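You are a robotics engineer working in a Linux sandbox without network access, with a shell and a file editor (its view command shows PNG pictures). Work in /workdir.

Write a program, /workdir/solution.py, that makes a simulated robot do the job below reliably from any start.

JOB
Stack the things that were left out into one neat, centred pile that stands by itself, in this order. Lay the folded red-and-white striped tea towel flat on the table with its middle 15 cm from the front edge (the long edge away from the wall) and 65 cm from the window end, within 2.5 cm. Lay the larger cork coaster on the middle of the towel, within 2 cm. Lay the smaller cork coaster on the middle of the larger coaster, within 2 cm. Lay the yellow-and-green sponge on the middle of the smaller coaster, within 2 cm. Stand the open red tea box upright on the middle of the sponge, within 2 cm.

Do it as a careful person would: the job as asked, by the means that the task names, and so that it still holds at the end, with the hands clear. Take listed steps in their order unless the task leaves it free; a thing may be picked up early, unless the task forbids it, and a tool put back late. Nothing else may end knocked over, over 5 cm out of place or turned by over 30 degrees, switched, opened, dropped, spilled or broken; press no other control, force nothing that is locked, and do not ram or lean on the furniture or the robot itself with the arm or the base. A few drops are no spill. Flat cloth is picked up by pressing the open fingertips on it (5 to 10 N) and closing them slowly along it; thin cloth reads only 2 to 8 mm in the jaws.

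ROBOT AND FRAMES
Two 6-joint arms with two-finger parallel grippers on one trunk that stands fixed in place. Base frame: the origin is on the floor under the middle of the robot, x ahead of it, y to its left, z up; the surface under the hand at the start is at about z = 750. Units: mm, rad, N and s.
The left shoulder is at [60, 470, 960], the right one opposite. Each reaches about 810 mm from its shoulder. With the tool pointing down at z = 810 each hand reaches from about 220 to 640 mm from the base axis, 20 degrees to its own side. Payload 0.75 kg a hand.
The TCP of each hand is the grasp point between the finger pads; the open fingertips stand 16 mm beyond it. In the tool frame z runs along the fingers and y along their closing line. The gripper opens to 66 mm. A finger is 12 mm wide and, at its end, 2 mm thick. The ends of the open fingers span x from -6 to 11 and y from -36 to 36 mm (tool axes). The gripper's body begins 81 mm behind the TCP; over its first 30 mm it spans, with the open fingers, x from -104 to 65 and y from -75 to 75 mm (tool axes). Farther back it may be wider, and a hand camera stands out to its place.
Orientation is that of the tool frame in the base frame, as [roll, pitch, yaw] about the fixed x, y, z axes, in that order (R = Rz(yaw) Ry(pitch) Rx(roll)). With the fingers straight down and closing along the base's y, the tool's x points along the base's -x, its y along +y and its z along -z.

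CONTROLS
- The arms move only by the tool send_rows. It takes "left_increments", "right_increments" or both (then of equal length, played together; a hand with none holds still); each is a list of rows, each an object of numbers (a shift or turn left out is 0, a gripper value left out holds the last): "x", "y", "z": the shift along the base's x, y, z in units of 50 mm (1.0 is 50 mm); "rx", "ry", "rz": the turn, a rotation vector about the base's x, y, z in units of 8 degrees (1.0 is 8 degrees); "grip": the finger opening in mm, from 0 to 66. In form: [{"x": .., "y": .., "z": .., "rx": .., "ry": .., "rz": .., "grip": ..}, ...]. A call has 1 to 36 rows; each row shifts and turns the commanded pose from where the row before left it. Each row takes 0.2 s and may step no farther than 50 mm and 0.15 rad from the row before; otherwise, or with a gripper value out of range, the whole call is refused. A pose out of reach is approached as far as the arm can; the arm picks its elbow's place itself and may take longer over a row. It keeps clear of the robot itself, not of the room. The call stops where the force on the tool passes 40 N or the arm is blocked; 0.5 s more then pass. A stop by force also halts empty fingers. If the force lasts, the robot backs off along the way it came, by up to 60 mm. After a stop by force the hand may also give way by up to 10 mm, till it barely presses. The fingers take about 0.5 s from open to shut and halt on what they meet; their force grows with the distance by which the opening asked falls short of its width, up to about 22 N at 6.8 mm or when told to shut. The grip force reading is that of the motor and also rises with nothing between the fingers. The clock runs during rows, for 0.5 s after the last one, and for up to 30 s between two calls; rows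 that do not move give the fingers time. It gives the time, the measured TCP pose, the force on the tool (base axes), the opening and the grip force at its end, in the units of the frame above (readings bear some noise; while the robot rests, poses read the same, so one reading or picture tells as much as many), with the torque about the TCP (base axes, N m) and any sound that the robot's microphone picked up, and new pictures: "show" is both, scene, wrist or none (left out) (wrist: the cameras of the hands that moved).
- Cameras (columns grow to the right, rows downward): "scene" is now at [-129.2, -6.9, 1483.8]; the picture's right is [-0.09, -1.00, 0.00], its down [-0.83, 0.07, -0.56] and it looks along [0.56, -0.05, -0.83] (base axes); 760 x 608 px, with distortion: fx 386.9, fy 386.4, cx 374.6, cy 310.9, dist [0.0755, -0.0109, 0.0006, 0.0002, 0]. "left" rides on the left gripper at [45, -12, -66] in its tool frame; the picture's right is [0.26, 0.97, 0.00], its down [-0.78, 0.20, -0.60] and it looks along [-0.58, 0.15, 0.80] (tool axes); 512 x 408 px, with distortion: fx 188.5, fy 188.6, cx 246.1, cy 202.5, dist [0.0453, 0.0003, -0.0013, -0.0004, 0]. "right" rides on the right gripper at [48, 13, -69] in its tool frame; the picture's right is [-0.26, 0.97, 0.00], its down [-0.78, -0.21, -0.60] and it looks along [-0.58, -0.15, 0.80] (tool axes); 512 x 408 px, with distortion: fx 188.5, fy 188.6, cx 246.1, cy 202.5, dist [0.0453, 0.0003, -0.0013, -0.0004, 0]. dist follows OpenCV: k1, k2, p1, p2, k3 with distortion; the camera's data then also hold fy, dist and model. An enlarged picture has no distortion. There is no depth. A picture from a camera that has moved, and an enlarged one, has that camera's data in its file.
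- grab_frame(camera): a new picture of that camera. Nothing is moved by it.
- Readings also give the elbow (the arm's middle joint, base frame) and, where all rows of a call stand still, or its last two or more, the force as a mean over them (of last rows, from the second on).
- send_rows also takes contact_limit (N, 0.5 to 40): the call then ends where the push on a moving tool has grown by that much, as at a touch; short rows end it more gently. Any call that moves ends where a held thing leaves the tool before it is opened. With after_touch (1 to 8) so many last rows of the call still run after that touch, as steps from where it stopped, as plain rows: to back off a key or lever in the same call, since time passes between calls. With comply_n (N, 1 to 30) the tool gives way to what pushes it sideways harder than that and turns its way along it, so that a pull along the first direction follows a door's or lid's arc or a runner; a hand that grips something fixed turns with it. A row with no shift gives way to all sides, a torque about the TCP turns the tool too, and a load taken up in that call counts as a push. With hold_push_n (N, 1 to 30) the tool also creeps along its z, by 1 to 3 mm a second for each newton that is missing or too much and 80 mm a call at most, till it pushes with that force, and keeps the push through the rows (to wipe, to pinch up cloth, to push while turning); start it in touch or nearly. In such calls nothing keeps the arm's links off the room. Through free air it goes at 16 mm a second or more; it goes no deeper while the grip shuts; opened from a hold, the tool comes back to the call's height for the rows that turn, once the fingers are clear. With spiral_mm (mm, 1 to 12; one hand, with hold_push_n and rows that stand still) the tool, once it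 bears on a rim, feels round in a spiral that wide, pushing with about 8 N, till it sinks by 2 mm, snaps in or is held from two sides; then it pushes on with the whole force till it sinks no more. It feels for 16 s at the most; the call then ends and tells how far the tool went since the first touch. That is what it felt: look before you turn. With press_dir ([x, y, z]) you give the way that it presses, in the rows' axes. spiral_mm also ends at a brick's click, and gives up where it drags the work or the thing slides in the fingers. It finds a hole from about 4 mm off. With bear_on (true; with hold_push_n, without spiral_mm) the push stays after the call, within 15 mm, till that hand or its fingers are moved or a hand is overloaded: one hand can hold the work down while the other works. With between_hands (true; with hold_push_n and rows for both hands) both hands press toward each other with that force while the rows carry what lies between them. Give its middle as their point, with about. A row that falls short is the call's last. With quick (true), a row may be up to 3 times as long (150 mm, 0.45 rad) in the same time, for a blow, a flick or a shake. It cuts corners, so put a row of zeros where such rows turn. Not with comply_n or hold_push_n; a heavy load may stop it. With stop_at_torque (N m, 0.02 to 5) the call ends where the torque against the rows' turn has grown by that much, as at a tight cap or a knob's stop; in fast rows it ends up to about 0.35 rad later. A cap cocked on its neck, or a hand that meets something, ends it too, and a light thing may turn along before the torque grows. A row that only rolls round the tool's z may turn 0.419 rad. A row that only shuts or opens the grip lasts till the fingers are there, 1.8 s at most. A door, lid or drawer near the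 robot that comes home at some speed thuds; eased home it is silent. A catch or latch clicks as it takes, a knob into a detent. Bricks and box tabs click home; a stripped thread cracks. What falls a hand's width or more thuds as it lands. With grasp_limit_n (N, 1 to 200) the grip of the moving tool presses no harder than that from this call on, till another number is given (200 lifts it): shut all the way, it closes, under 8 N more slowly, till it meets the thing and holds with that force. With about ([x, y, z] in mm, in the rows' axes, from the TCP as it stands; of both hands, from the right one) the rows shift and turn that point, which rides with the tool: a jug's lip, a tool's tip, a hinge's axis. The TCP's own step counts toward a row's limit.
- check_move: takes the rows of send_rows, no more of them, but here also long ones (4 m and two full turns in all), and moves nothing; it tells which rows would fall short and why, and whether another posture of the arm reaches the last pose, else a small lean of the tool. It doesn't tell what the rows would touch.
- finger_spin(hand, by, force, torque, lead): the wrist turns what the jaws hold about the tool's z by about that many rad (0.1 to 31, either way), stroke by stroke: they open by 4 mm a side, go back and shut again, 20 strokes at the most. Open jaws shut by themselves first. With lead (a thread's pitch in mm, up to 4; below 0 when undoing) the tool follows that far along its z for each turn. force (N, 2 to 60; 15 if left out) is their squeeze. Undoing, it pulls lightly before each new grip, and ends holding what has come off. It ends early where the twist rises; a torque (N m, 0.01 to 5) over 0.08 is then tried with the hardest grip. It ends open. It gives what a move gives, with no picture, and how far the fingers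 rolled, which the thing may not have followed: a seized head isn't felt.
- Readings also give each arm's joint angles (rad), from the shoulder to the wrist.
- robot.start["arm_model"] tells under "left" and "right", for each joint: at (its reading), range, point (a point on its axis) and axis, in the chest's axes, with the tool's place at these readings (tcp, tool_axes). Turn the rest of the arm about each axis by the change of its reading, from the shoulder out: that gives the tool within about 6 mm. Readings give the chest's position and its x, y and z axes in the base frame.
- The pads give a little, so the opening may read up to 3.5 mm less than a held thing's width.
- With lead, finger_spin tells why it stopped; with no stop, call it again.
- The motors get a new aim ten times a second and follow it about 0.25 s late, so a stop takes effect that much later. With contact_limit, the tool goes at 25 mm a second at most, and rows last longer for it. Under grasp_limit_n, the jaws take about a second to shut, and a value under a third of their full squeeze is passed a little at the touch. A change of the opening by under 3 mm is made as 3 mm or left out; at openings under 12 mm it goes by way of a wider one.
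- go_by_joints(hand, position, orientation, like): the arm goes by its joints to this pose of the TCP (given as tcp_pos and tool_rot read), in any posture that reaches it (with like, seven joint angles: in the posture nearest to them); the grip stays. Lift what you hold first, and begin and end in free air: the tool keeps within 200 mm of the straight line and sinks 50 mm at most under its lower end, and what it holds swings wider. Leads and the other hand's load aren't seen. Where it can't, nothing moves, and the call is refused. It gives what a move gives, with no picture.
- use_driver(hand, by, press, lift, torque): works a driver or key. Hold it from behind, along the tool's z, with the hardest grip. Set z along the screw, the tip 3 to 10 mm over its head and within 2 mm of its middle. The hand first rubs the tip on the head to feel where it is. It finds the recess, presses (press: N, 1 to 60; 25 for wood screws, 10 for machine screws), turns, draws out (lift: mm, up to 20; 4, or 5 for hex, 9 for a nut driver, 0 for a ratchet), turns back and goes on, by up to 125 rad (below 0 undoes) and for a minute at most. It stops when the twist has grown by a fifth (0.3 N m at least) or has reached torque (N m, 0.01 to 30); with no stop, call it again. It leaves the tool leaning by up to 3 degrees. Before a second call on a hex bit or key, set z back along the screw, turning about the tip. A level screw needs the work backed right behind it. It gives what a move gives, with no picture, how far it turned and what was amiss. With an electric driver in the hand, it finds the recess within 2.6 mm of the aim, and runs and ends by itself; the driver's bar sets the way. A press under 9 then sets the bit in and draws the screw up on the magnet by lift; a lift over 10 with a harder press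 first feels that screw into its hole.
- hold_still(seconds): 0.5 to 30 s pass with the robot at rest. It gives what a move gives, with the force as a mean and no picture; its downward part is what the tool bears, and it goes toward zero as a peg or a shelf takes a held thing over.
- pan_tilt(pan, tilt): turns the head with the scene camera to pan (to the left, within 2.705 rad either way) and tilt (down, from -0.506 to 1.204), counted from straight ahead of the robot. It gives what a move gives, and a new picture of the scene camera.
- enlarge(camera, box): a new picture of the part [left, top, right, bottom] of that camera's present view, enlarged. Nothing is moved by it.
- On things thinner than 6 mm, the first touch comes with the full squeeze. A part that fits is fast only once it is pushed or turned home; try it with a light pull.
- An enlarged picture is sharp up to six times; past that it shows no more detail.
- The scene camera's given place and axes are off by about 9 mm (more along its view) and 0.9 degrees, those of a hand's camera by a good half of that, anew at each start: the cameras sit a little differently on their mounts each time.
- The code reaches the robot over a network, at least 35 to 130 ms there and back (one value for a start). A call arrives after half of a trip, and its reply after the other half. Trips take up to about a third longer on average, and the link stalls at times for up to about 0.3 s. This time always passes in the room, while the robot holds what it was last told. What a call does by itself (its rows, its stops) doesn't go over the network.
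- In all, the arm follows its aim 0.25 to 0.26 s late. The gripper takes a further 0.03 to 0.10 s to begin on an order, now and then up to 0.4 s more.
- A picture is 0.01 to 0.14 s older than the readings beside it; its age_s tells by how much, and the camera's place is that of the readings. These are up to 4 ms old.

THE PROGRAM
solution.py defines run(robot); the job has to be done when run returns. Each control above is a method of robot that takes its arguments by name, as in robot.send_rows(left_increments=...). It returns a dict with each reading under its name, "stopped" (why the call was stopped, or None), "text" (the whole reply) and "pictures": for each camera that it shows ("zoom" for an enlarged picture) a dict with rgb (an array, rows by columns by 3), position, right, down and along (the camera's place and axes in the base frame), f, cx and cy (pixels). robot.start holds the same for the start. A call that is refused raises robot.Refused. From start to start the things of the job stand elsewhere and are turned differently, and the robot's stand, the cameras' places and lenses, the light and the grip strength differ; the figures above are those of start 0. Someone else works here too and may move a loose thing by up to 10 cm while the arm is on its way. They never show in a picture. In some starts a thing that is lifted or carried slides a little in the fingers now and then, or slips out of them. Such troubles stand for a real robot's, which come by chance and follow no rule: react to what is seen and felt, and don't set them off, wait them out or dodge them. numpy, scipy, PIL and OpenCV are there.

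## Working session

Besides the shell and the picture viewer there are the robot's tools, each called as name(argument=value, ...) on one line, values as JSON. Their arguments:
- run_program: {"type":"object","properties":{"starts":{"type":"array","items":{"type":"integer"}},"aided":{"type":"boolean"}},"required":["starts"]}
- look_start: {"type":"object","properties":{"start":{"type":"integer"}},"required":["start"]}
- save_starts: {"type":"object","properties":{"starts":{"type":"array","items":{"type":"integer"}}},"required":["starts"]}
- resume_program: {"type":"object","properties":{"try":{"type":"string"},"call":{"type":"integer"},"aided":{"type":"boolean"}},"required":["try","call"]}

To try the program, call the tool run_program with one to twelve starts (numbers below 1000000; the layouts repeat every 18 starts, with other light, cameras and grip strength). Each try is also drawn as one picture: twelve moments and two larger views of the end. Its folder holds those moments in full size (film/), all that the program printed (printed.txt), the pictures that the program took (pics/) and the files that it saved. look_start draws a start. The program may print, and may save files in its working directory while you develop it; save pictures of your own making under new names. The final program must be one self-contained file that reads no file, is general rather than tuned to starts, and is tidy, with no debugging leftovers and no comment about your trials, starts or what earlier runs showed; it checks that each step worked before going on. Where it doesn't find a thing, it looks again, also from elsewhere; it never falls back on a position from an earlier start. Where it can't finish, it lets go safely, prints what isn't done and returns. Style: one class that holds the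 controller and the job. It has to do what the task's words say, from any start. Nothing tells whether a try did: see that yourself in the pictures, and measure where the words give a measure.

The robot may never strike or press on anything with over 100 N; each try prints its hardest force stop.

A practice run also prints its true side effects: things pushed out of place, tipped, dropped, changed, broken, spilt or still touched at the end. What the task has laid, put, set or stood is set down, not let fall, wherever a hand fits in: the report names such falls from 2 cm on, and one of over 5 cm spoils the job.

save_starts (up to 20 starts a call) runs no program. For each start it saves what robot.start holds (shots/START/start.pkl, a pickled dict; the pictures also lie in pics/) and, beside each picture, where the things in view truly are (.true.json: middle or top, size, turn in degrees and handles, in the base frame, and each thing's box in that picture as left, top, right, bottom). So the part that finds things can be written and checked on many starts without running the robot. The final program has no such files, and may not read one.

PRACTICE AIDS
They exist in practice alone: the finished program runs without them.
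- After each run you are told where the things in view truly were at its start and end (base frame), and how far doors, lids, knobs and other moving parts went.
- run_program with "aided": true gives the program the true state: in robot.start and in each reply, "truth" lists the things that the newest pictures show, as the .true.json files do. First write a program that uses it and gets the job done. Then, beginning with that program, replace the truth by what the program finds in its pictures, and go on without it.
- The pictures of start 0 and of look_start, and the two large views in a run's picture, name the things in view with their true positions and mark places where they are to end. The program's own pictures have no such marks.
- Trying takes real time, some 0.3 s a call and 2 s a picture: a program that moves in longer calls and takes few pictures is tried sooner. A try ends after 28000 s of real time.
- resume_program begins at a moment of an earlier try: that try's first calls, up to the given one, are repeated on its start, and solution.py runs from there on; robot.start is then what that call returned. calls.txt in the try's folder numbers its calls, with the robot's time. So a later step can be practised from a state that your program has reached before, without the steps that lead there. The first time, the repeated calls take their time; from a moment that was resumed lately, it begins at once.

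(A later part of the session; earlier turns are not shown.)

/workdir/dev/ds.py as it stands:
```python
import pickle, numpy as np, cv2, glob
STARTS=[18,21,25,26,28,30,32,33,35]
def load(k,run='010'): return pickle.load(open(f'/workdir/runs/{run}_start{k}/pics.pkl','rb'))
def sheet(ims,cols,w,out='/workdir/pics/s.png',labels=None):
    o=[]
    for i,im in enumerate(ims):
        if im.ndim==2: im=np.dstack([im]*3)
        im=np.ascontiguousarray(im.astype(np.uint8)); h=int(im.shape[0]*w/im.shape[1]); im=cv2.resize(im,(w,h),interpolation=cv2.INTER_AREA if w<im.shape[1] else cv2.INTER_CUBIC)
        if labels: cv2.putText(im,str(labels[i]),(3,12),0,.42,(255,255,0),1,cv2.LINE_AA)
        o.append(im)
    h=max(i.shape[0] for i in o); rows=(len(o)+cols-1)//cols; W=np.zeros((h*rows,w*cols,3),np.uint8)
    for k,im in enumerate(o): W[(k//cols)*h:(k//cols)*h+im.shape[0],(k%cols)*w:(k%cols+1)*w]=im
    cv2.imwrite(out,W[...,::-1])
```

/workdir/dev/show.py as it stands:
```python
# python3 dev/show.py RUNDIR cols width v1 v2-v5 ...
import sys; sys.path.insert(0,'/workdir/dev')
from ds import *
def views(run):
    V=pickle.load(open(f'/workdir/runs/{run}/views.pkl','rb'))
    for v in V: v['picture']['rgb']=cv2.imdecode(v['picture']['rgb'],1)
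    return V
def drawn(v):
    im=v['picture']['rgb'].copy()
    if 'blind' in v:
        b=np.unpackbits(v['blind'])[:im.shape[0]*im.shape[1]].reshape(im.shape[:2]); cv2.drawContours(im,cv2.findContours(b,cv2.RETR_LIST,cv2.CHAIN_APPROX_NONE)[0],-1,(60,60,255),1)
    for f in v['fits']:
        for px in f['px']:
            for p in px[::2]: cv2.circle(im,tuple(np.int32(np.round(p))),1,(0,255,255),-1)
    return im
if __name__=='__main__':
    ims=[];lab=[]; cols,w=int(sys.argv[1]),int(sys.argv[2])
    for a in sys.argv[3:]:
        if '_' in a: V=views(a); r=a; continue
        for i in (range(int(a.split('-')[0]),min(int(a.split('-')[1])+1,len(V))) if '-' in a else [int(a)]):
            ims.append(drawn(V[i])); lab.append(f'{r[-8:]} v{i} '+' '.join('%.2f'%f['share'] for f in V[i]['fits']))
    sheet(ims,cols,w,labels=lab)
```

run_program(starts=[36,38,39,41,43,45,48,50,52,53], aided=true)

```text
start 36: the program ran to its end; ended at 209 s after 146 calls; force stops 0; side effects: none; picture: runs/017_start36/film.png
truly, at the start (base frame, mm): folded tea towel middle [289.0, 324.0, 758.0], turned 66.0 degrees; table top [580.0, 150.0, 750.0], turned -90.0 degrees; coaster middle [500.0, -100.0, 848.0], turned -90.0 degrees; coaster middle [550.0, 70.0, 853.0], turned -90.0 degrees; sponge middle [575.0, 260.0, 766.0]; tea box middle [395.0, -156.0, 789.0], turned -90.0 degrees; mug middle [510.0, -82.0, 797.0], turned 90.0 degrees; milk jug middle [568.0, 70.0, 800.0], turned 0.0 degrees; mug middle [520.0, 445.0, 797.0], turned 110.0 degrees; blue ice cream ball middle [563.0, -220.0, 779.0], turned -10.0 degrees; green ice cream ball middle [581.0, -188.0, 779.0], turned -50.0 degrees; opened yoghurt bottle middle [665.0, 350.0, 799.0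], turned 80.0 degrees; blue ice cream ball middle [580.0, -208.0, 767.0], turned 110.0 degrees
truly, at the end (base frame, mm): folded tea towel middle [358.0, 47.0, 758.0], turned 86.0 degrees; table top [580.0, 150.0, 750.0], turned -90.0 degrees; coaster middle [355.0, 49.0, 769.0], turned -79.0 degrees; coaster middle [358.0, 46.0, 775.0], turned -91.0 degrees; sponge middle [358.0, 46.0, 794.0]; tea box middle [363.0, 49.0, 849.0], turned -92.0 degrees; mug middle [520.0, 445.0, 797.0], turned 110.0 degrees; paper straw middle [523.0, 631.0, 858.0], turned -84.0 degrees; paper straw middle [535.0, 635.0, 858.0], turned -50.0 degrees; tall glass middle [540.0, 550.0, 825.0], turned -90.0 degrees; paper straw middle [550.0, 657.0, 858.0], turned -14.0 degrees; cocoa biscuit middle [555.0, -459.0, 761.0], turned -90.0 degrees; paper straw middle [548.0, 671.0, 858.0], turned 15.0 degrees; paper straw middle [542.0, 682.0, 858.0], turned 48.0 degrees; pint glass middle [520.0, 661.0, 825.0], turned -90.0 degrees; cocoa biscuit middle [555.0, -511.0, 761.0], turned -86.0 degrees
truly, parts that move: window handle turns from 0 (shut) to 90 (open) degrees: 0 at the start, 0 to 0 on the way, 0 at the end
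Trying again: the table's edge is not to be seen
Trying again: the tea box is not where it was

start 38: the program ran to its end; ended at 188 s after 129 calls; force stops 0; side effects: none; picture: runs/017_start38/film.png
truly, at the start (base frame, mm): folded tea towel middle [328.0, 298.0, 758.0], turned -69.0 degrees; table top [630.0, 150.0, 750.0], turned -90.0 degrees; coaster middle [550.0, -100.0, 848.0], turned -90.0 degrees; coaster middle [600.0, 70.0, 853.0], turned -90.0 degrees; sponge middle [554.0, 256.0, 766.0]; tea box middle [405.0, -192.0, 789.0], turned -90.0 degrees; mug middle [560.0, -82.0, 797.0], turned 90.0 degrees; blue ice cream ball middle [613.0, -220.0, 779.0], turned -10.0 degrees; green ice cream ball middle [631.0, -188.0, 779.0], turned -50.0 degrees; milk jug middle [618.0, 70.0, 800.0], turned 0.0 degrees; blue ice cream ball middle [630.0, -208.0, 767.0], turned 110.0 degrees; small bowl middle [650.0, -220.0, 773.0], turned -90.0 degrees; green ice cream ball middle [668.0, -188.0, 779.0], turned -90.0 degrees; green ice cream ball middle [650.0, -221.0, 767.0], turned -90.0 degrees; green ice cream ball middle [649.0, -245.0, 767.0], turned -50.0 degrees; mug middle [570.0, 445.0, 797.0], turned 110.0 degrees
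truly, at the end (base frame, mm): folded tea towel middle [404.0, 49.0, 758.0], turned -89.0 degrees; table top [630.0, 150.0, 750.0], turned -90.0 degrees; coaster middle [403.0, 49.0, 769.0], turned -78.0 degrees; coaster middle [404.0, 46.0, 775.0], turned -92.0 degrees; sponge middle [409.0, 43.0, 794.0]; tea box middle [411.0, 46.0, 849.0], turned -91.0 degrees; mug middle [570.0, 445.0, 797.0], turned 110.0 degrees; tall glass middle [590.0, 550.0, 825.0], turned -90.0 degrees; paper straw middle [545.0, 680.0, 858.0], turned 145.0 degrees; cocoa biscuit middle [605.0, -459.0, 761.0], turned -90.0 degrees; pint glass middle [570.0, 661.0, 825.0], turned -90.0 degrees; cocoa biscuit middle [605.0, -511.0, 761.0], turned -86.0 degrees; paper straw middle [592.0, 682.0, 858.0], turned 48.0 degrees; side plate middle [625.0, -485.0, 760.0], turned -90.0 degrees; cocoa biscuit middle [645.0, -459.0, 761.0], turned -94.0 degrees

start 39: the program ran to its end; ended at 194 s after 124 calls; force stops 0; side effects: none; picture: runs/017_start39/film.png
truly, at the start (base frame, mm): folded tea towel middle [375.0, 234.0, 758.0], turned -168.0 degrees; table top [630.0, 150.0, 750.0], turned -90.0 degrees; coaster middle [550.0, -100.0, 848.0], turned -90.0 degrees; coaster middle [600.0, 70.0, 853.0], turned -90.0 degrees; sponge middle [616.0, 193.0, 766.0]; tea box middle [370.0, -247.0, 789.0], turned -90.0 degrees; mug middle [560.0, -82.0, 797.0], turned 90.0 degrees; milk jug middle [618.0, 70.0, 800.0], turned 0.0 degrees; blue ice cream ball middle [613.0, -220.0, 779.0], turned -10.0 degrees; green ice cream ball middle [631.0, -188.0, 779.0], turned -50.0 degrees; blue ice cream ball middle [630.0, -208.0, 767.0], turned 110.0 degrees; green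 ice cream ball middle [628.0, -233.0, 767.0], turned 150.0 degrees; small bowl middle [650.0, -220.0, 773.0], turned -90.0 degrees; green ice cream ball middle [668.0, -188.0, 779.0], turned -90.0 degrees; green ice cream ball middle [650.0, -221.0, 767.0], turned -90.0 degrees; green ice cream ball middle [649.0, -245.0, 767.0], turned -50.0 degrees
truly, at the end (base frame, mm): folded tea towel middle [398.0, 47.0, 758.0], turned 180.0 degrees; table top [630.0, 150.0, 750.0], turned -90.0 degrees; coaster middle [397.0, 47.0, 769.0], turned -75.0 degrees; coaster middle [400.0, 43.0, 775.0], turned -87.0 degrees; sponge middle [402.0, 44.0, 794.0]; tea box middle [399.0, 42.0, 849.0], turned -83.0 degrees; mug middle [570.0, 445.0, 797.0], turned 110.0 degrees; tall glass middle [590.0, 550.0, 825.0], turned -90.0 degrees; paper straw middle [545.0, 680.0, 858.0], turned 145.0 degrees; cocoa biscuit middle [605.0, -459.0, 761.0], turned -90.0 degrees; pint glass middle [570.0, 661.0, 825.0], turned -90.0 degrees; paper straw middle [598.0, 671.0, 858.0], turned 15.0 degrees; cocoa biscuit middle [605.0, -511.0, 761.0], turned -86.0 degrees; paper straw middle [592.0, 682.0, 858.0], turned 48.0 degrees; side plate middle [625.0, -485.0, 760.0], turned -90.0 degrees; cocoa biscuit middle [645.0, -459.0, 761.0], turned -94.0 degrees
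truly, parts that move: syrup pump slides from 0 (shut) to 13 (open) mm: -0 at the start, -0 to -0 on the way, -0 at the end

start 41: the program ran to its end; ended at 216 s after 149 calls; force stops 0; side effects: sponge tipped; picture: runs/017_start41/film.png
truly, at the start (base frame, mm): folded tea towel middle [350.0, 365.0, 758.0], turned -118.0 degrees; table top [630.0, 150.0, 750.0], turned -90.0 degrees; coaster middle [550.0, -100.0, 848.0], turned -90.0 degrees; coaster middle [600.0, 70.0, 853.0], turned -90.0 degrees; sponge middle [595.0, 218.0, 766.0]; tea box middle [369.0, -362.0, 789.0], turned -90.0 degrees; mug middle [560.0, -82.0, 797.0], turned 90.0 degrees; blue ice cream ball middle [613.0, -220.0, 779.0], turned -10.0 degrees; green ice cream ball middle [631.0, -188.0, 779.0], turned -50.0 degrees; milk jug middle [618.0, 70.0, 800.0], turned 0.0 degrees; blue ice cream ball middle [630.0, -208.0, 767.0], turned 110.0 degrees; small bowl middle [650.0, -220.0, 773.0], turned -90.0 degrees; green ice cream ball middle [650.0, -221.0, 767.0], turned -90.0 degrees; green ice cream ball middle [668.0, -188.0, 779.0], turned -90.0 degrees; green ice cream ball middle [649.0, -245.0, 767.0], turned -50.0 degrees; green ice cream ball middle [671.0, -208.0, 767.0], turned 30.0 degrees
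truly, at the end (base frame, mm): folded tea towel middle [400.0, 46.0, 758.0], turned -98.0 degrees; table top [630.0, 150.0, 750.0], turned -90.0 degrees; coaster middle [398.0, 47.0, 769.0], turned -78.0 degrees; coaster middle [401.0, 43.0, 775.0], turned -92.0 degrees; sponge middle [385.0, 46.0, 794.0]; tea box middle [381.0, 44.0, 849.0], turned -92.0 degrees; window handle middle [246.0, -699.0, 1287.0], turned to 0.0 degrees (shut 0.0, open 90.0); mug middle [570.0, 445.0, 797.0], turned 110.0 degrees; paper straw middle [573.0, 631.0, 858.0], turned -84.0 degrees; paper straw middle [585.0, 635.0, 858.0], turned -50.0 degrees; tall glass middle [590.0, 550.0, 825.0], turned -90.0 degrees; paper straw middle [593.0, 641.0, 858.0], turned -37.0 degrees; paper straw middle [597.0, 648.0, 858.0], turned -26.0 degrees; cocoa biscuit middle [605.0, -459.0, 761.0], turned -90.0 degrees; pint glass middle [570.0, 661.0, 825.0], turned -90.0 degrees; paper straw middle [592.0, 682.0, 858.0], turned 48.0 degrees
truly, parts that move: window handle turns from 0 (shut) to 90 (open) degrees: 0 at the start, 0 to 0 on the way, 0 at the end; syrup pump slides from 0 (shut) to 13 (open) mm: -0 at the start, -0 to -0 on the way, -0 at the end
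Trying again: the left hand has lost its hold
Trying again: the sponge is not to be seen

start 43: the program ran to its end; ended at 183 s after 129 calls; force stops 0; side effects: none; picture: runs/017_start43/film.png
truly, at the start (base frame, mm): folded tea towel middle [370.0, 250.0, 758.0], turned -90.0 degrees; table top [630.0, 150.0, 750.0], turned -90.0 degrees; coaster middle [550.0, -100.0, 848.0], turned -90.0 degrees; coaster middle [600.0, 70.0, 853.0], turned -90.0 degrees; sponge middle [593.0, 177.0, 766.0]; tea box middle [421.0, -113.0, 789.0], turned -90.0 degrees; mug middle [560.0, -82.0, 797.0], turned 90.0 degrees; blue ice cream ball middle [613.0, -220.0, 779.0], turned -10.0 degrees; green ice cream ball middle [631.0, -188.0, 779.0], turned -50.0 degrees; milk jug middle [618.0, 70.0, 800.0], turned 0.0 degrees; blue ice cream ball middle [630.0, -208.0, 767.0], turned 110.0 degrees; small bowl middle [650.0, -220.0, 773.0], turned -90.0 degrees; green ice cream ball middle [668.0, -188.0, 779.0], turned -90.0 degrees; green ice cream ball middle [650.0, -220.0, 767.0], turned -90.0 degrees; green ice cream ball middle [649.0, -245.0, 767.0], turned -50.0 degrees; green ice cream ball middle [671.0, -208.0, 767.0], turned 30.0 degrees
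truly, at the end (base frame, mm): folded tea towel middle [402.0, 47.0, 758.0], turned -91.0 degrees; table top [630.0, 150.0, 750.0], turned -90.0 degrees; coaster middle [399.0, 47.0, 769.0], turned -76.0 degrees; coaster middle [399.0, 45.0, 775.0], turned -91.0 degrees; sponge middle [400.0, 44.0, 794.0]; tea box middle [403.0, 47.0, 849.0], turned -87.0 degrees; mug middle [570.0, 445.0, 797.0], turned 110.0 degrees; tall glass middle [590.0, 550.0, 825.0], turned -90.0 degrees; paper straw middle [545.0, 680.0, 858.0], turned 145.0 degrees; cocoa biscuit middle [605.0, -459.0, 761.0], turned -90.0 degrees; cocoa biscuit middle [605.0, -511.0, 761.0], turned -86.0 degrees; pint glass middle [569.0, 661.0, 825.0], turned -90.0 degrees; paper straw middle [592.0, 682.0, 858.0], turned 48.0 degrees; side plate middle [625.0, -485.0, 760.0], turned -90.0 degrees; cocoa biscuit middle [645.0, -459.0, 761.0], turned -94.0 degrees
truly, parts that move: window handle turns from 0 (shut) to 90 (open) degrees: 0 at the start, 0 to 0 on the way, 0 at the end

start 45: the program ran to its end; ended at 187 s after 128 calls; force stops 0; side effects: none; picture: runs/017_start45/film.png
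truly, at the start (base frame, mm): folded tea towel middle [412.0, 314.0, 758.0], turned -76.0 degrees; table top [680.0, 150.0, 750.0], turned -90.0 degrees; coaster middle [600.0, -100.0, 848.0], turned -90.0 degrees; coaster middle [650.0, 70.0, 853.0], turned -90.0 degrees; sponge middle [581.0, 247.0, 766.0]; tea box middle [335.0, -327.0, 789.0], turned -90.0 degrees; mug middle [610.0, -82.0, 797.0], turned 90.0 degrees; blue ice cream ball middle [663.0, -220.0, 779.0], turned -10.0 degrees; green ice cream ball middle [681.0, -188.0, 779.0], turned -50.0 degrees; milk jug middle [668.0, 70.0, 800.0], turned 0.0 degrees; small bowl middle [700.0, -220.0, 773.0], turned -90.0 degrees
truly, at the end (base frame, mm): folded tea towel middle [451.0, 49.0, 758.0], turned -91.0 degrees; table top [680.0, 150.0, 750.0], turned -90.0 degrees; coaster middle [446.0, 51.0, 769.0], turned -79.0 degrees; coaster middle [445.0, 49.0, 775.0], turned -93.0 degrees; sponge middle [448.0, 49.0, 794.0]; tea box middle [451.0, 50.0, 849.0], turned -88.0 degrees; mug middle [620.0, 445.0, 797.0], turned 110.0 degrees; paper straw middle [595.0, 680.0, 858.0], turned 145.0 degrees; tall glass middle [640.0, 550.0, 825.0], turned -90.0 degrees

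start 48: the program ran to its end; ended at 205 s after 136 calls; force stops 0; side effects: none; picture: runs/017_start48/film.png
truly, at the start (base frame, mm): folded tea towel middle [353.0, 177.0, 758.0], turned -66.0 degrees; table top [580.0, 150.0, 750.0], turned -90.0 degrees; coaster middle [500.0, -100.0, 848.0], turned -90.0 degrees; coaster middle [550.0, 70.0, 853.0], turned -90.0 degrees; sponge middle [541.0, 196.0, 766.0]; tea box middle [269.0, -250.0, 789.0], turned -90.0 degrees; mug middle [510.0, -82.0, 797.0], turned 90.0 degrees; milk jug middle [568.0, 70.0, 800.0], turned 0.0 degrees; blue ice cream ball middle [563.0, -220.0, 779.0], turned -10.0 degrees; green ice cream ball middle [581.0, -188.0, 779.0], turned -50.0 degrees; mug middle [520.0, 445.0, 797.0], turned 110.0 degrees; blue ice cream ball middle [580.0, -208.0, 767.0], turned 110.0 degrees
truly, at the end (base frame, mm): folded tea towel middle [349.0, 49.0, 758.0], turned -76.0 degrees; table top [580.0, 150.0, 750.0], turned -90.0 degrees; coaster middle [349.0, 51.0, 769.0], turned -78.0 degrees; coaster middle [353.0, 48.0, 775.0], turned -87.0 degrees; sponge middle [353.0, 47.0, 794.0]; tea box middle [354.0, 42.0, 849.0], turned -87.0 degrees; mug middle [520.0, 445.0, 797.0], turned 110.0 degrees; paper straw middle [523.0, 631.0, 858.0], turned -84.0 degrees; tall glass middle [540.0, 550.0, 825.0], turned -90.0 degrees; paper straw middle [535.0, 635.0, 858.0], turned -50.0 degrees; cocoa biscuit middle [555.0, -459.0, 761.0], turned -90.0 degrees; cocoa biscuit middle [555.0, -511.0, 761.0], turned -86.0 degrees; paper straw middle [548.0, 671.0, 858.0], turned 15.0 degrees; paper straw middle [542.0, 682.0, 858.0], turned 48.0 degrees; pint glass middle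 [520.0, 661.0, 825.0], turned -90.0 degrees; side plate middle [575.0, -485.0, 760.0], turned -90.0 degrees

start 50: the program ran to its end; ended at 171 s after 123 calls; force stops 0; side effects: none; picture: runs/017_start50/film.png
truly, at the start (base frame, mm): folded tea towel middle [411.0, 143.0, 758.0], turned -120.0 degrees; table top [630.0, 150.0, 750.0], turned -90.0 degrees; coaster middle [550.0, -100.0, 848.0], turned -90.0 degrees; coaster middle [600.0, 70.0, 853.0], turned -90.0 degrees; sponge middle [601.0, 173.0, 766.0]; tea box middle [348.0, -162.0, 789.0], turned -90.0 degrees; mug middle [560.0, -82.0, 797.0], turned 90.0 degrees; blue ice cream ball middle [613.0, -220.0, 779.0], turned -10.0 degrees; green ice cream ball middle [631.0, -188.0, 779.0], turned -50.0 degrees; milk jug middle [618.0, 70.0, 800.0], turned 0.0 degrees; blue ice cream ball middle [630.0, -208.0, 767.0], turned 110.0 degrees; small bowl middle [650.0, -220.0, 773.0], turned -90.0 degrees; green ice cream ball middle [668.0, -188.0, 779.0], turned -90.0 degrees; green ice cream ball middle [650.0, -220.0, 767.0], turned -90.0 degrees; green ice cream ball middle [649.0, -245.0, 767.0], turned -50.0 degrees; mug middle [570.0, 445.0, 797.0], turned 110.0 degrees
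truly, at the end (base frame, mm): folded tea towel middle [396.0, 48.0, 758.0], turned -115.0 degrees; table top [630.0, 150.0, 750.0], turned -90.0 degrees; coaster middle [390.0, 51.0, 769.0], turned -73.0 degrees; coaster middle [391.0, 50.0, 775.0], turned -89.0 degrees; sponge middle [395.0, 50.0, 794.0]; tea box middle [397.0, 55.0, 849.0], turned -83.0 degrees; mug middle [570.0, 445.0, 797.0], turned 110.0 degrees; tall glass middle [590.0, 550.0, 825.0], turned -90.0 degrees; cocoa biscuit middle [605.0, -459.0, 761.0], turned -90.0 degrees; cocoa biscuit middle [605.0, -511.0, 761.0], turned -86.0 degrees; pint glass middle [569.0, 661.0, 825.0], turned -90.0 degrees; paper straw middle [598.0, 671.0, 858.0], turned 15.0 degrees; paper straw middle [592.0, 682.0, 858.0], turned 48.0 degrees; side plate middle [625.0, -485.0, 760.0], turned -90.0 degrees; cocoa biscuit middle [645.0, -459.0, 761.0], turned -94.0 degrees
truly, parts that move: window handle turns from 0 (shut) to 90 (open) degrees: 0 at the start, 0 to 0 on the way, 0 at the end

start 52: the program ran to its end; ended at 137 s after 100 calls; force stops 0; side effects: sponge tipped; picture: runs/017_start52/film.png
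truly, at the start (base frame, mm): folded tea towel middle [430.0, 159.0, 758.0], turned -171.0 degrees; table top [630.0, 150.0, 750.0], turned -90.0 degrees; coaster middle [550.0, -100.0, 848.0], turned -90.0 degrees; coaster middle [600.0, 70.0, 853.0], turned -90.0 degrees; sponge middle [594.0, 268.0, 766.0]; tea box middle [313.0, -329.0, 789.0], turned -90.0 degrees; mug middle [560.0, -82.0, 797.0], turned 90.0 degrees; milk jug middle [618.0, 70.0, 800.0], turned 0.0 degrees; blue ice cream ball middle [613.0, -220.0, 779.0], turned -10.0 degrees; mug middle [570.0, 445.0, 797.0], turned 110.0 degrees; green ice cream ball middle [631.0, -188.0, 779.0], turned -50.0 degrees; blue ice cream ball middle [630.0, -208.0, 767.0], turned 110.0 degrees; green ice cream ball middle [628.0, -233.0, 767.0], turned 150.0 degrees; small bowl middle [650.0, -220.0, 773.0], turned -90.0 degrees; green ice cream ball middle [668.0, -188.0, 779.0], turned -90.0 degrees; green ice cream ball middle [650.0, -220.0, 767.0], turned -90.0 degrees
truly, at the end (base frame, mm): folded tea towel middle [395.0, 50.0, 758.0], turned -179.0 degrees; table top [630.0, 150.0, 750.0], turned -90.0 degrees; coaster middle [390.0, 53.0, 770.0], turned -75.0 degrees; coaster middle [390.0, 54.0, 776.0], turned -89.0 degrees; sponge middle [384.0, 229.0, 783.0]; tea box middle [313.0, -329.0, 789.0], turned -90.0 degrees; window handle middle [246.0, -699.0, 1287.0], turned to 0.0 degrees (shut 0.0, open 90.0); mug middle [570.0, 445.0, 797.0], turned 110.0 degrees; tall glass middle [590.0, 550.0, 825.0], turned -90.0 degrees; cocoa biscuit middle [605.0, -459.0, 761.0], turned -90.0 degrees; pint glass middle [569.0, 661.0, 825.0], turned -90.0 degrees; paper straw middle [592.0, 682.0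, 858.0], turned 48.0 degrees; cocoa biscuit middle [605.0, -511.0, 761.0], turned -86.0 degrees; side plate middle [625.0, -485.0, 760.0], turned -90.0 degrees; cocoa biscuit middle [645.0, -459.0, 761.0], turned -94.0 degrees
truly, parts that move: window handle turns from 0 (shut) to 90 (open) degrees: 0 at the start, 0 to 0 on the way, 0 at the end
Trying again: the left hand has lost its hold
Trying again: the sponge is not to be seen
Trying again: the sponge is not to be seen
ileJob.run)(job)
         ~~~~~~~~~~~~~~~~~~~~~~~~~~~~~~~~~~~~~~~~~~~~~~~~~~~~~~~~~~^^^^^
  File "solution.py", line 868, in run
    self.attempt(SPONGE, lambda: self.lay_sponge(self.find(SPONGE)))
    ~~~~~~~~~~~~^^^^^^^^^^^^^^^^^^^^^^^^^^^^^^^^^^^^^^^^^^^^^^^^^^^^
  File "solution.py", line 857, in attempt
    raise RuntimeError('gave up on the ' + kind.name)
RuntimeError: gave up on the sponge

start 53: the program ran to its end; ended at 206 s after 141 calls; force stops 3, the hardest at 40 N; side effects: none; picture: runs/017_start53/film.png
truly, at the start (base frame, mm): folded tea towel middle [373.0, 235.0, 758.0], turned -69.0 degrees; table top [630.0, 150.0, 750.0], turned -90.0 degrees; coaster middle [550.0, -100.0, 848.0], turned -90.0 degrees; coaster middle [600.0, 70.0, 853.0], turned -90.0 degrees; sponge middle [617.0, 277.0, 766.0]; tea box middle [280.0, -247.0, 789.0], turned -90.0 degrees; mug middle [570.0, 445.0, 797.0], turned 110.0 degrees; mug middle [560.0, -82.0, 797.0], turned 90.0 degrees; milk jug middle [618.0, 70.0, 800.0], turned 0.0 degrees; opened yoghurt bottle middle [715.0, 350.0, 799.0], turned 80.0 degrees; tall glass middle [590.0, 550.0, 825.0], turned -90.0 degrees; round glass middle [710.0, 480.0, 796.0], turned -90.0 degrees; crumpled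 foil lid middle [751.0, 282.0, 753.0], turned -38.0 degrees; paper straw middle [573.0, 631.0, 858.0], turned -84.0 degrees; blue ice cream ball middle [613.0, -220.0, 779.0], turned -10.0 degrees; green ice cream ball middle [631.0, -188.0, 779.0], turned -50.0 degrees
truly, at the end (base frame, mm): folded tea towel middle [367.0, -77.0, 758.0], turned -86.0 degrees; table top [630.0, 150.0, 750.0], turned -90.0 degrees; coaster middle [370.0, -62.0, 770.0], turned -83.0 degrees; coaster middle [371.0, -63.0, 776.0], turned -94.0 degrees; sponge middle [408.0, 57.0, 766.0]; tea box middle [282.0, -244.0, 789.0], turned -90.0 degrees; mug middle [570.0, 445.0, 797.0], turned 110.0 degrees; tall glass middle [590.0, 550.0, 825.0], turned -90.0 degrees; paper straw middle [545.0, 680.0, 858.0], turned 145.0 degrees; cocoa biscuit middle [605.0, -459.0, 761.0], turned -90.0 degrees; paper straw middle [598.0, 671.0, 858.0], turned 15.0 degrees; pint glass middle [570.0, 661.0, 825.0], turned -90.0 degrees; paper straw middle [592.0, 682.0, 858.0], turned 48.0 degrees; cocoa biscuit middle [605.0, -511.0, 761.0], turned -86.0 degrees; side plate middle [625.0, -485.0, 760.0], turned -90.0 degrees; cocoa biscuit middle [645.0, -459.0, 761.0], turned -94.0 degrees
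truly, parts that move: window handle turns from 0 (shut) to 90 (open) degrees: 0 at the start, 0 to 0 on the way, 0 at the end
Trying again: the right arm was stopped (stopped in row 4 (right hand): the force on the tool passed its limit at 40 N (the readings are from after the stop); the commanded pose is now the measured one)
Trying again: the right arm was stopped (stopped in row 4 (right hand): the force on the tool passed its limit at 40 N (the readings are from after the stop); the commanded pose is now the measured one)
Trying again: the right arm was stopped (stopped in row 4 (right hand): the force on the tool passed its limit at 40 N (the readings are from after the stop); the commanded pose is now the measured one)
 globals() else PileJob.run)(job)
         ~~~~~~~~~~~~~~~~~~~~~~~~~~~~~~~~~~~~~~~~~~~~~~~~~~~~~~~~~~^^^^^
  File "solution.py", line 869, in run
    self.attempt(BOX, lambda: self.lay_box(self.find(BOX)))
    ~~~~~~~~~~~~^^^^^^^^^^^^^^^^^^^^^^^^^^^^^^^^^^^^^^^^^^^
  File "solution.py", line 857, in attempt
    raise RuntimeError('gave up on the ' + kind.name)
RuntimeError: gave up on the tea box
```

```bash
cd /workdir; for s in 41 52; do grep -A22 'lay_sponge' runs/017_start$s/log.txt | grep -E '^ ( #|v|STOP)|!!|left_op' | head -22 | cut -c1-170; echo; done; grep -E 'measure|look|==|!!' runs/017_start53/log.txt | cut -c1-150 | sed -n '14,42p'
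```

```text
 v26 look sponge off [1.4 -1.4 4.7] skew [-0. 1.5 -2.4] sup 0.99 sh 0.83 mount 0.66 [0.1 -5.1 10.5]
 v27 look sponge off [-0.7 -1. 3.5] skew [0.2 3.2 -2.5] sup 0.99 sh 0.70 mount 0.66 [0.1 -5.1 10.5]
 STOP stopped in row 9 (left hand): the held thing left the tool; the commanded pose is now the measured one | t: 121.6
left_opening: 45.2
 v36 look sponge off [-22.3 -10.6 28.7] skew [2.2 2.2 -5.6] sup 0.96 sh 0.83 mount 0.66 [0.1 -5.1 10.5]
 v37 look sponge off [-24.1 -10.5 30.8] skew [3.6 2.4 -4.6] sup 0.95 sh 0.70 mount 0.66 [0.1 -5.1 10.5]
 v38 measure sponge exp [399.8 43.8 817.7] <[391.4 34.6 825.2] yaw -86 tilt 3.9 sup 0.67 sh 0.49> TRUE [376.0, 38.0, 847.0] yaw None tilt None
 v39 measure sponge exp [399.2 42.9 802.1] <[398.1 41.7 803.1] yaw -90 tilt 1.2 sup 0.64 sh 0.51> TRUE [384.0, 44.0, 824.0] yaw None tilt None

 v27 look sponge off [7.4 16.4 1.8] skew [-0.9 -0.4 2.6] sup 0.99 sh 0.99 mount 0.69 [-0.5 4.4 1.7]
 v28 look sponge off [7. 15.2 0.9] skew [-1.3 -0.2 2.5] sup 1.00 sh 0.76 mount 0.69 [-0.5 4.4 1.7]
 STOP stopped in row 6 (left hand): the held thing left the tool; the commanded pose is now the measured one | t: 129.8
left_opening: 44.6

 v13 look coaster off [13.6 12.6 3.8] skew [3.1 -1.4 0. ] sup 0.96 sh 0.96 mount 0.44 [1.8 -0.5 5.3]
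 v14 look coaster off [13. 11.8 3.5] skew [3.3 -1.5 0. ] sup 0.95 sh 0.95 mount 0.44 [1.8 -0.5 5.3]
== lower left coaster
 v15 measure coaster exp [401. 44.7 877.8] <[405. 40.8 879.3] yaw -142 tilt 20.7 sup 1.00 sh 0.87> TRUE [403.0, 42.0, 880.0] yaw -80.0 tilt 21
 v16 measure coaster exp [399.4 47.4 800.1] <[398.5 47.1 799.4] yaw -142 tilt 24.4 sup 1.00 sh 0.86> TRUE [396.0, 49.0, 801.0] yaw -82.0 tilt 25
 v17 measure coaster exp [401.2 45.8 768.9] <[401.6 48.7 768.9] yaw -1 tilt 0.1 sup 0.99 sh 0.99> TRUE [400.0, 50.0, 770.0] yaw -80.0 tilt 0
== lay_coaster <[602.7 68.4 851.7] yaw -1 tilt 0.1 sup 0.99 sh 0.99>
== pinch_coaster <[602.7 68.4 851.7] yaw -1 tilt 0.1 sup 0.99 sh 0.99>
 v18 look coaster off [10.6 16.3 3.3] skew [3. -0.3 0. ] sup 1.00 sh 1.00 mount 0.46 [1.6 -0.7 5.5]
 v19 look coaster off [10.2 16.2 4.5] skew [3.2 -0. -0. ] sup 0.97 sh 0.97 mount 0.46 [1.6 -0.7 5.5]
 v20 look coaster off [9.4 16. 5.1] skew [3.3 -0.3 -0. ] sup 0.98 sh 0.98 mount 0.46 [1.6 -0.7 5.5]
== lower left coaster
 v21 measure coaster exp [400.1 49.8 884.5] <[398.8 51. 887.9] yaw -141 tilt 21.6 sup 1.00 sh 0.71> TRUE [397.0, 53.0, 888.0] yaw -93.0 tilt 22
 v22 measure coaster exp [400.7 50. 808.7] <[399. 48.5 808.6] yaw -141 tilt 24.4 sup 1.00 sh 0.41> TRUE [397.0, 51.0, 809.0] yaw -94.0 tilt 24
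 v23 measure coaster exp [401.6 48.7 774.9] <[402.7 46. 774.9] yaw 2 tilt 0.0 sup 1.00 sh 0.34> TRUE [401.0, 48.0, 776.0] yaw -92.0 tilt 0
 v25 measure sponge exp [619. 277.2 766. ] <[618.3 275.1 766. ] yaw 90 tilt 0.0 sup 1.00 sh 1.00> TRUE [617.0, 277.0, 766.0] yaw None tilt None
== lay_sponge <[618.3 275.1 766. ] yaw 90 tilt 0.0 sup 1.00 sh 1.00>
== take_sponge <[618.3 275.1 766. ] yaw 90 tilt 0.0 sup 1.00 sh 1.00>
 v26 look sponge off [-2.3 5.2 -0.9] skew [3.5 -0.7 -1.9] sup 0.99 sh 0.91 mount 0.69 [1.8 -1.5 7.1]
 v27 look sponge off [-1.9 4.7 -0.2] skew [3.5 -0.7 -2.1] sup 1.00 sh 0.72 mount 0.69 [1.8 -1.5 7.1]
== lower left sponge
 v28 measure sponge exp [404. 46.6 816.3] <[395.8 50.1 805.7] yaw -92 tilt 11.6 sup 0.77 sh 0.61> TRUE [402.0, 53.0, 795.0] yaw None tilt None
 v29 measure sponge exp [403.8 46.7 803.4] <[401.7 44.6 803.4] yaw -92 tilt 1.3 sup 0.67 sh 0.52> TRUE [406.0, 48.0, 791.0] yaw None tilt None
 v30 measure sponge exp [402.7 46. 793.9] <[389.5 52.1 793.6] yaw 102 tilt 0.1 sup 0.47 sh 0.47> TRUE [408.0, 57.0, 766.0] yaw None tilt None
 v32 measure tea box exp [283.4 -249.6 788.9] <[281.8 -249.4 789. ] yaw 90 tilt 0.1 sup 0.91 sh 0.91> TRUE [280.0, -247.0, 789.0] yaw -90.0 tilt 0
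== lay_box <[281.8 -249.4 789. ] yaw 90 tilt 0.1 sup 0.91 sh 0.91>
 v33 look sponge off [22. 3.6 -25. ] skew [0.9 -1.2 -2.9] sup 0.98 sh 0.92 mount 0.69 [0.2 2.2 -0. ]
 STOP stopped in row 4 (right hand): the force on the tool passed its limit at 40 N (the readings are from after the stop); the commanded pose is now 
!! move RuntimeError('the right arm was stopped (stopped in row 4 (right hand): the force on the tool passed its limit at 40 N (the readings are from 
```

View /workdir/runs/017_start53/film.png

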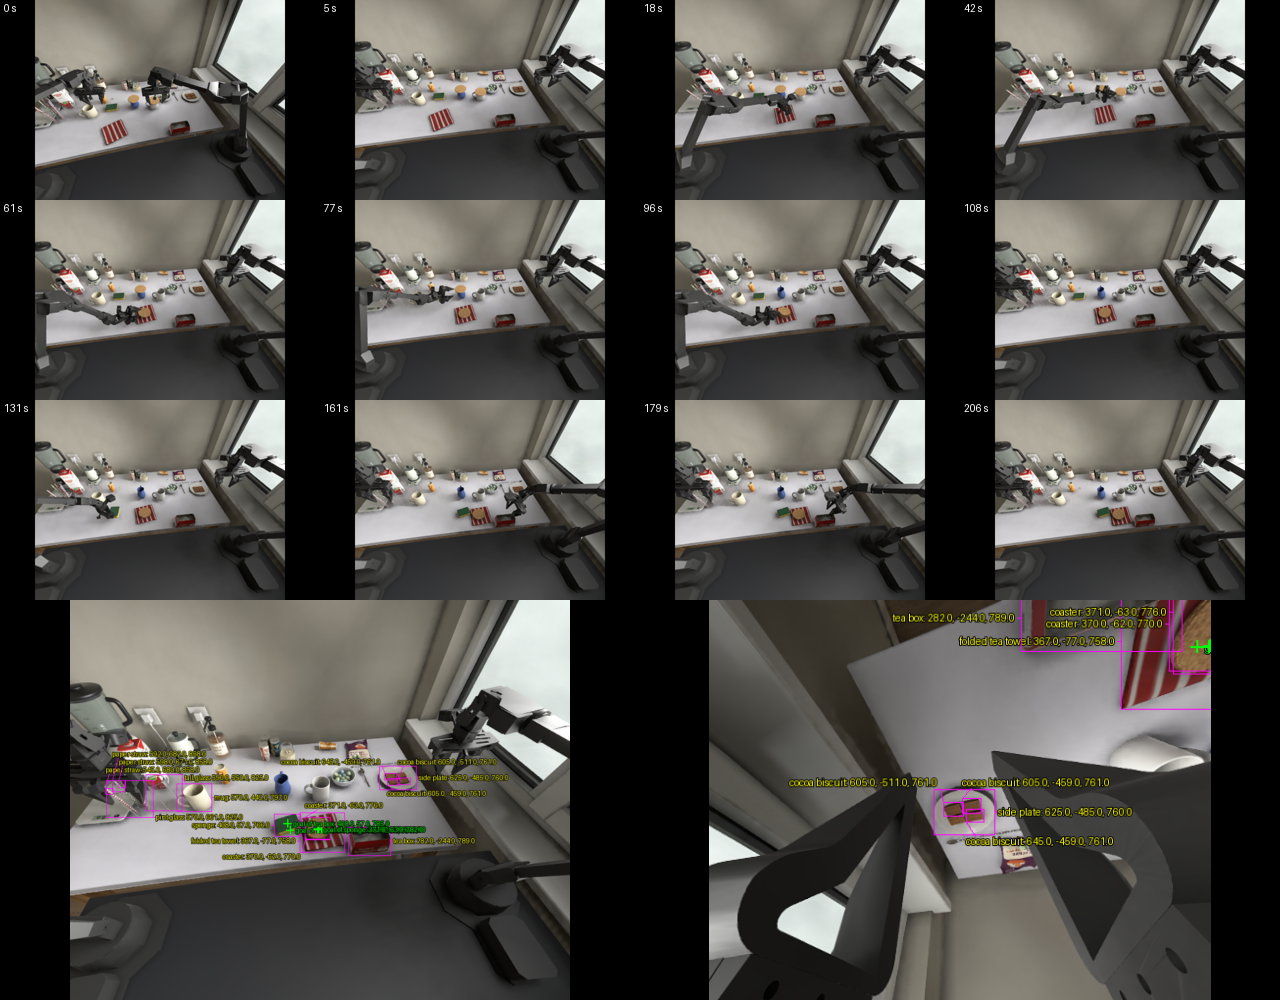

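```bash
cd /workdir && for s in 41 52 53; do grep -A400 'lay_sponge' runs/017_start$s/log.txt | grep -E '^  #|STOP|!!' | sed -n '6,14p' | cut -c1-120; echo; done; for s in 36 38 39 43 45 48 50; do echo $s $(grep -A400 'lay_sponge' runs/017_start$s/log.txt | grep -B100 -m1 'lay_box' | grep -E '^  #' | grep -oE 'op [0-9.]+ [0-9.-]+' | grep -v 'op 6[56]' | tr '\n' ' ') $(grep 'measure sponge' runs/017_start$s/log.txt | tail -3 | head -1 | grep -oE 'tilt [0-9.]+'); done; python3 dev/show.py 3 500 017_start53 27 28 29 017_start41 27 38 017_start52 30
```

```text
!! move RuntimeError('the right arm was stopped (stopped in row 4 (right hand): the force on the tool passed its limit a

36 tilt 8.2
38 tilt 4.9
39 tilt 6.7
43 tilt 7.1
45 tilt 6.9
48 tilt 4.2
50 tilt 7.1
```

View /workdir/pics/s.png

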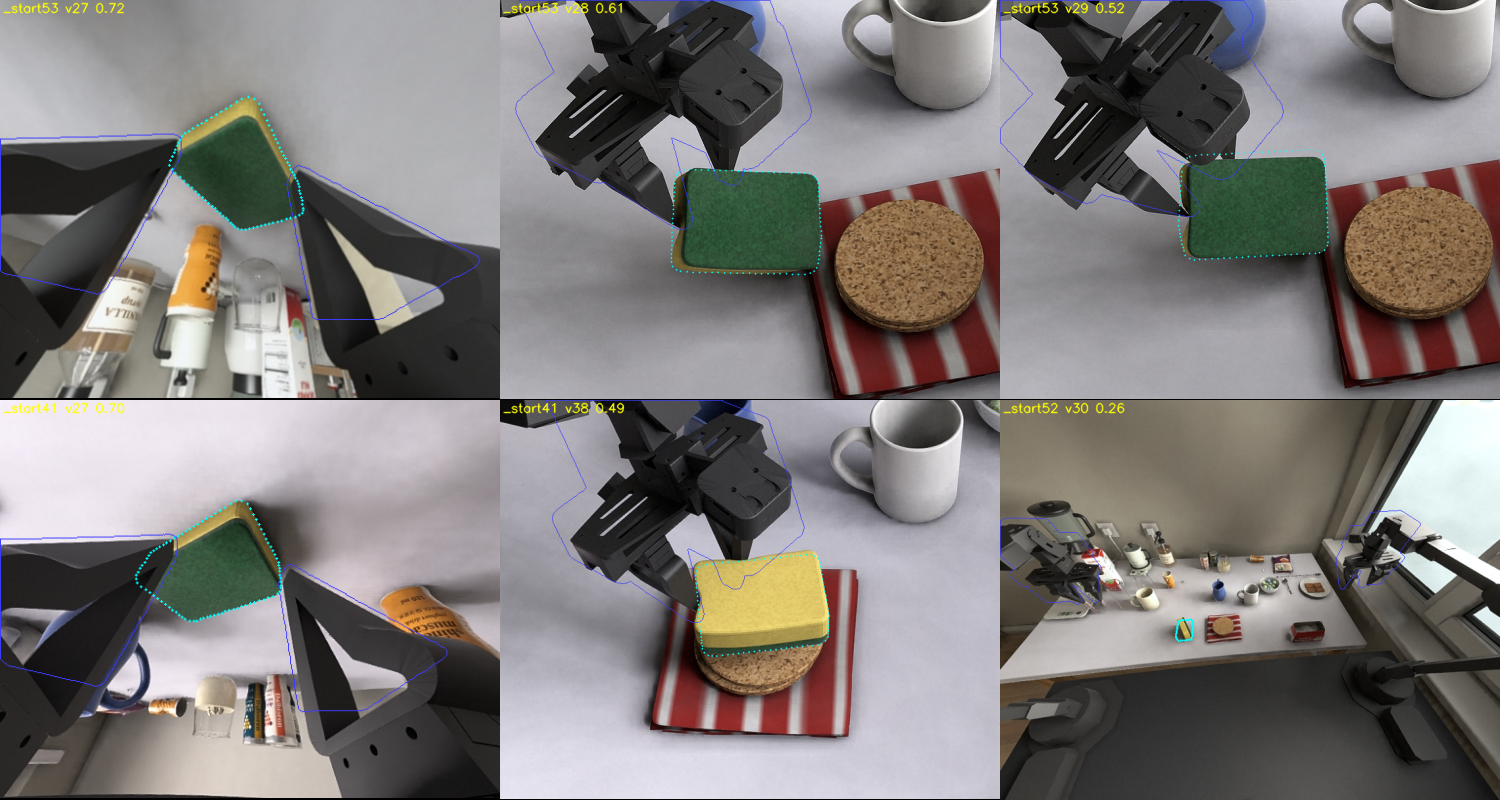

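```bash
cd /workdir && for s in 41 52 53; do grep -A400 'lay_sponge' runs/017_start$s/log.txt | grep -E '^ #|STOP|!!|grasp_force' | sed -n '6,14p' | cut -c1-100; echo; done; for s in 36 38 39 43 45 48 50; do echo $s $(grep -A400 'lay_sponge' runs/017_start$s/log.txt | grep -B100 -m1 'lay_box' | grep -E '^ #' | grep -oE 'op [0-9.]+ [0-9.-]+' | grep -v 'op 6[56]' | tr '\n' ' '); done; python3 - <<'EOF'
import pickle,sys
sys.path.insert(0,'/workdir/dev'); import show
for r,vs in (('017_start53',(28,29)),('017_start36',(30,31,32)),('017_start39',(27,28,29))):
    V=show.views(r)
    for i in vs:
        for t in V[i]['truth'] or []:
            if t['name']=='sponge': print(r,i,t['centre'],t.get('corners'))
EOF
```

```text
 #82 move l [582.3 242.6 760.4] [1.7 -0.8 2.4] F [-17. 8. 4.] op 64.2 0.1 [22 46 76 6 43 -24]
 #83 grip l [582.5 242.1 760.5] F [-11. 4. 4.] op 45.6 2.1 [22 46 76 6 43 -25]
 #84 move l [583. 241.5 814. ] [0.6 -0.6 3.3] F [1. 0. -8.] op 45.6 1.3 [22 40 74 5 49 -23]
 STOP stopped in row 9 (left hand): the held thing left the tool; the commanded pose is now the meas
left_grasp_force: 2.1
 #86 move l [390. 240.6 820.8] [3.2 -1.6 10.1] F [12. -7. -5.] op 45.2 2.2 [35 12 122 1 27 -8]
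 #86 move l [390. 240.6 820.8] [3.2 -1.6 10.1] F [12. -7. -5.] op 45.2 2.2 [35 12 122 1 27 -8]
!! move RuntimeError('the left hand has lost its hold')
 #88 move l [387.3 74.2 880.8] [2.7 -1. 9.5] F [11. -14. -4.] op 44.5 0.1 [53 23 92 -9 45 15]

 #86 move l [567.3 221.9 755.6] [-1.6 1.7 -2.4] F [-21. 11. 4.] op 65.7 0.0 [30 54 60 -16 64 79]
 #87 move l [569.9 218.3 759.7] [1. -1.9 1.7] F [0. -1. -7.] op 65.7 0.0 [30 54 60 -16 63 78]
 #88 move l [569.5 218.8 757.9] [0.6 -1.4 -0.1] F [-7. 4. 5.] op 65.7 0.1 [30 54 59 -16 64 79]
 #89 move l [574.3 224. 760.3] [1.2 -0.5 2.3] F [-19. 10. 2.] op 65.7 0.0 [29 54 59 -16 64 78]
 #90 grip l [574.4 223.7 760.2] F [-12. 6. 4.] op 45.8 2.8 [29 54 59 -16 64 78]
 #91 move l [574.9 222.9 810.9] [0.6 -0.9 -0.1] F [-2. 1. -8.] op 45.2 1.2 [29 50 57 -15 70 76]
 #92 move l [354.1 269. 810.1] [-0.1 1.5 -0.9] F [11. -8. -6.] op 45.2 1.5 [30 10 128 7 30 -23]
 STOP stopped in row 6 (left hand): the held thing left the tool; the commanded pose is now the meas
left_grasp_force: 0.1

 #86 move l [602.9 240.5 760.9] [3.5 -0.7 2.9] F [-25. 14. 4.] op 64.8 0.0 [26 56 54 -11 64 78]
 #87 move l [602. 239.3 760.2] [2.6 -2. 2.2] F [-1. 0. 3.] op 64.8 0.1 [26 56 54 -11 64 78]
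 #88 move l [593.9 244.5 752.1] [-5.5 3.2 -5.9] F [-8. 4. 4.] op 64.8 0.1 [26 57 55 -11 65 78]
 #89 move l [603.3 245.9 757.3] [-0.4 0.4 -0.7] F [-26. 12. 3.] op 64.8 0.2 [25 57 53 -11 65 77]
 #90 grip l [603.7 244.9 757.3] F [-25. 12. 3.] op 45.4 2.4 [25 57 53 -10 65 77]
 #91 move l [603.7 244.9 812. ] [-0. -0.1 4.8] F [-3. 2. -9.] op 45.2 1.2 [25 53 51 -10 72 76]
 #92 move l [375.5 287.6 811. ] [2.9 -2.1 3.8] F [14. -7. -8.] op 45.2 1.2 [25 10 129 17 27 -31]
 #93 move l [418.4 76.8 807.5] [1.1 0.6 0.3] F [-17. 16. 1.] op 45.2 1.3 [41 43 72 19 65 -100]
 #95 move l [427.3 72.2 805.7] [2.8 -1.3 3.7] F [17. -14. -7.] op 45.2 1.4 [40 38 84 26 48 -108]

36 op 43.5 2.3 op 43.4 2.4 op 43.4 2.4 op 43.4 2.1 op 43.4 2.0 op 43.4 2.4 op 43.4 1.4
38 op 45.6 1.8 op 38.8 2.6 op 38.8 2.9 op 38.8 3.0 op 38.8 2.3 op 38.8 2.7 op 38.8 3.1 op 38.8 3.1
39 op 45.2 1.1 op 40.5 2.6 op 40.5 2.6 op 40.5 2.7 op 40.5 2.5 op 40.5 2.3 op 40.3 2.1
43 op 64.0 0.1 op 64.0 0.0 op 64.0 0.1 op 64.0 0.1 op 64.0 0.1 op 64.0 0.1 op 64.0 0.1 op 64.0 0.0 op 64.0 0.2 op 44.0 2.5 op 43.6 1.6 op 43.6 1.7 op 43.6 1.9 op 43.6 1.9 op 43.6 2.0
45 op 43.6 2.9 op 43.6 1.7 op 43.6 1.7 op 43.6 1.5 op 43.6 2.1 op 43.6 2.0 op 43.6 1.8 op 43.3 1.7
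48 op 45.2 1.7 op 39.0 2.9 op 39.0 2.7 op 39.0 3.0 op 39.0 2.6 op 39.0 2.8 op 39.0 2.9 op 39.0 2.9 op 39.0 2.7 op 39.0 2.9 op 39.0 2.3
50 op 64.4 0.1 op 64.4 0.2 op 64.4 0.1 op 64.4 0.0 op 64.4 0.1 op 64.4 0.1 op 43.6 2.3 op 43.6 1.7 op 43.6 2.1 op 43.6 1.8 op 43.6 2.3 op 43.6 2.0 op 43.6 1.5
017_start53 28 [402.0, 53.0, 795.0] [[442.0, 17.0, 780.0], [428.0, 95.0, 817.0], [365.0, 91.0, 809.0], [378.0, 9.0, 771.0]]
017_start53 29 [406.0, 48.0, 791.0] [[445.0, 10.0, 785.0], [431.0, 93.0, 812.0], [370.0, 89.0, 797.0], [382.0, 3.0, 771.0]]
017_start36 30 [575.0, 260.0, 766.0] [[605.0, 215.0, 753.0], [605.0, 305.0, 753.0], [545.0, 305.0, 753.0], [545.0, 215.0, 779.0]]
017_start36 31 [575.0, 260.0, 766.0] [[605.0, 215.0, 753.0], [605.0, 305.0, 753.0], [545.0, 305.0, 753.0], [545.0, 215.0, 779.0]]
017_start36 32 [354.0, 54.0, 805.0] [[382.0, 8.0, 815.0], [385.0, 99.0, 801.0], [325.0, 99.0, 819.0], [323.0, 8.0, 808.0]]
017_start39 27 [616.0, 193.0, 766.0] [[646.0, 148.0, 753.0], [646.0, 238.0, 753.0], [586.0, 238.0, 753.0], [586.0, 148.0, 779.0]]
017_start39 28 [403.0, 47.0, 812.0] [[432.0, 91.0, 827.0], [373.0, 93.0, 808.0], [371.0, 4.0, 822.0], [431.0, -1.0, 816.0]]
017_start39 29 [403.0, 48.0, 800.0] [[436.0, 3.0, 809.0], [425.0, 96.0, 789.0], [369.0, 90.0, 790.0], [375.0, 2.0, 809.0]]
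```

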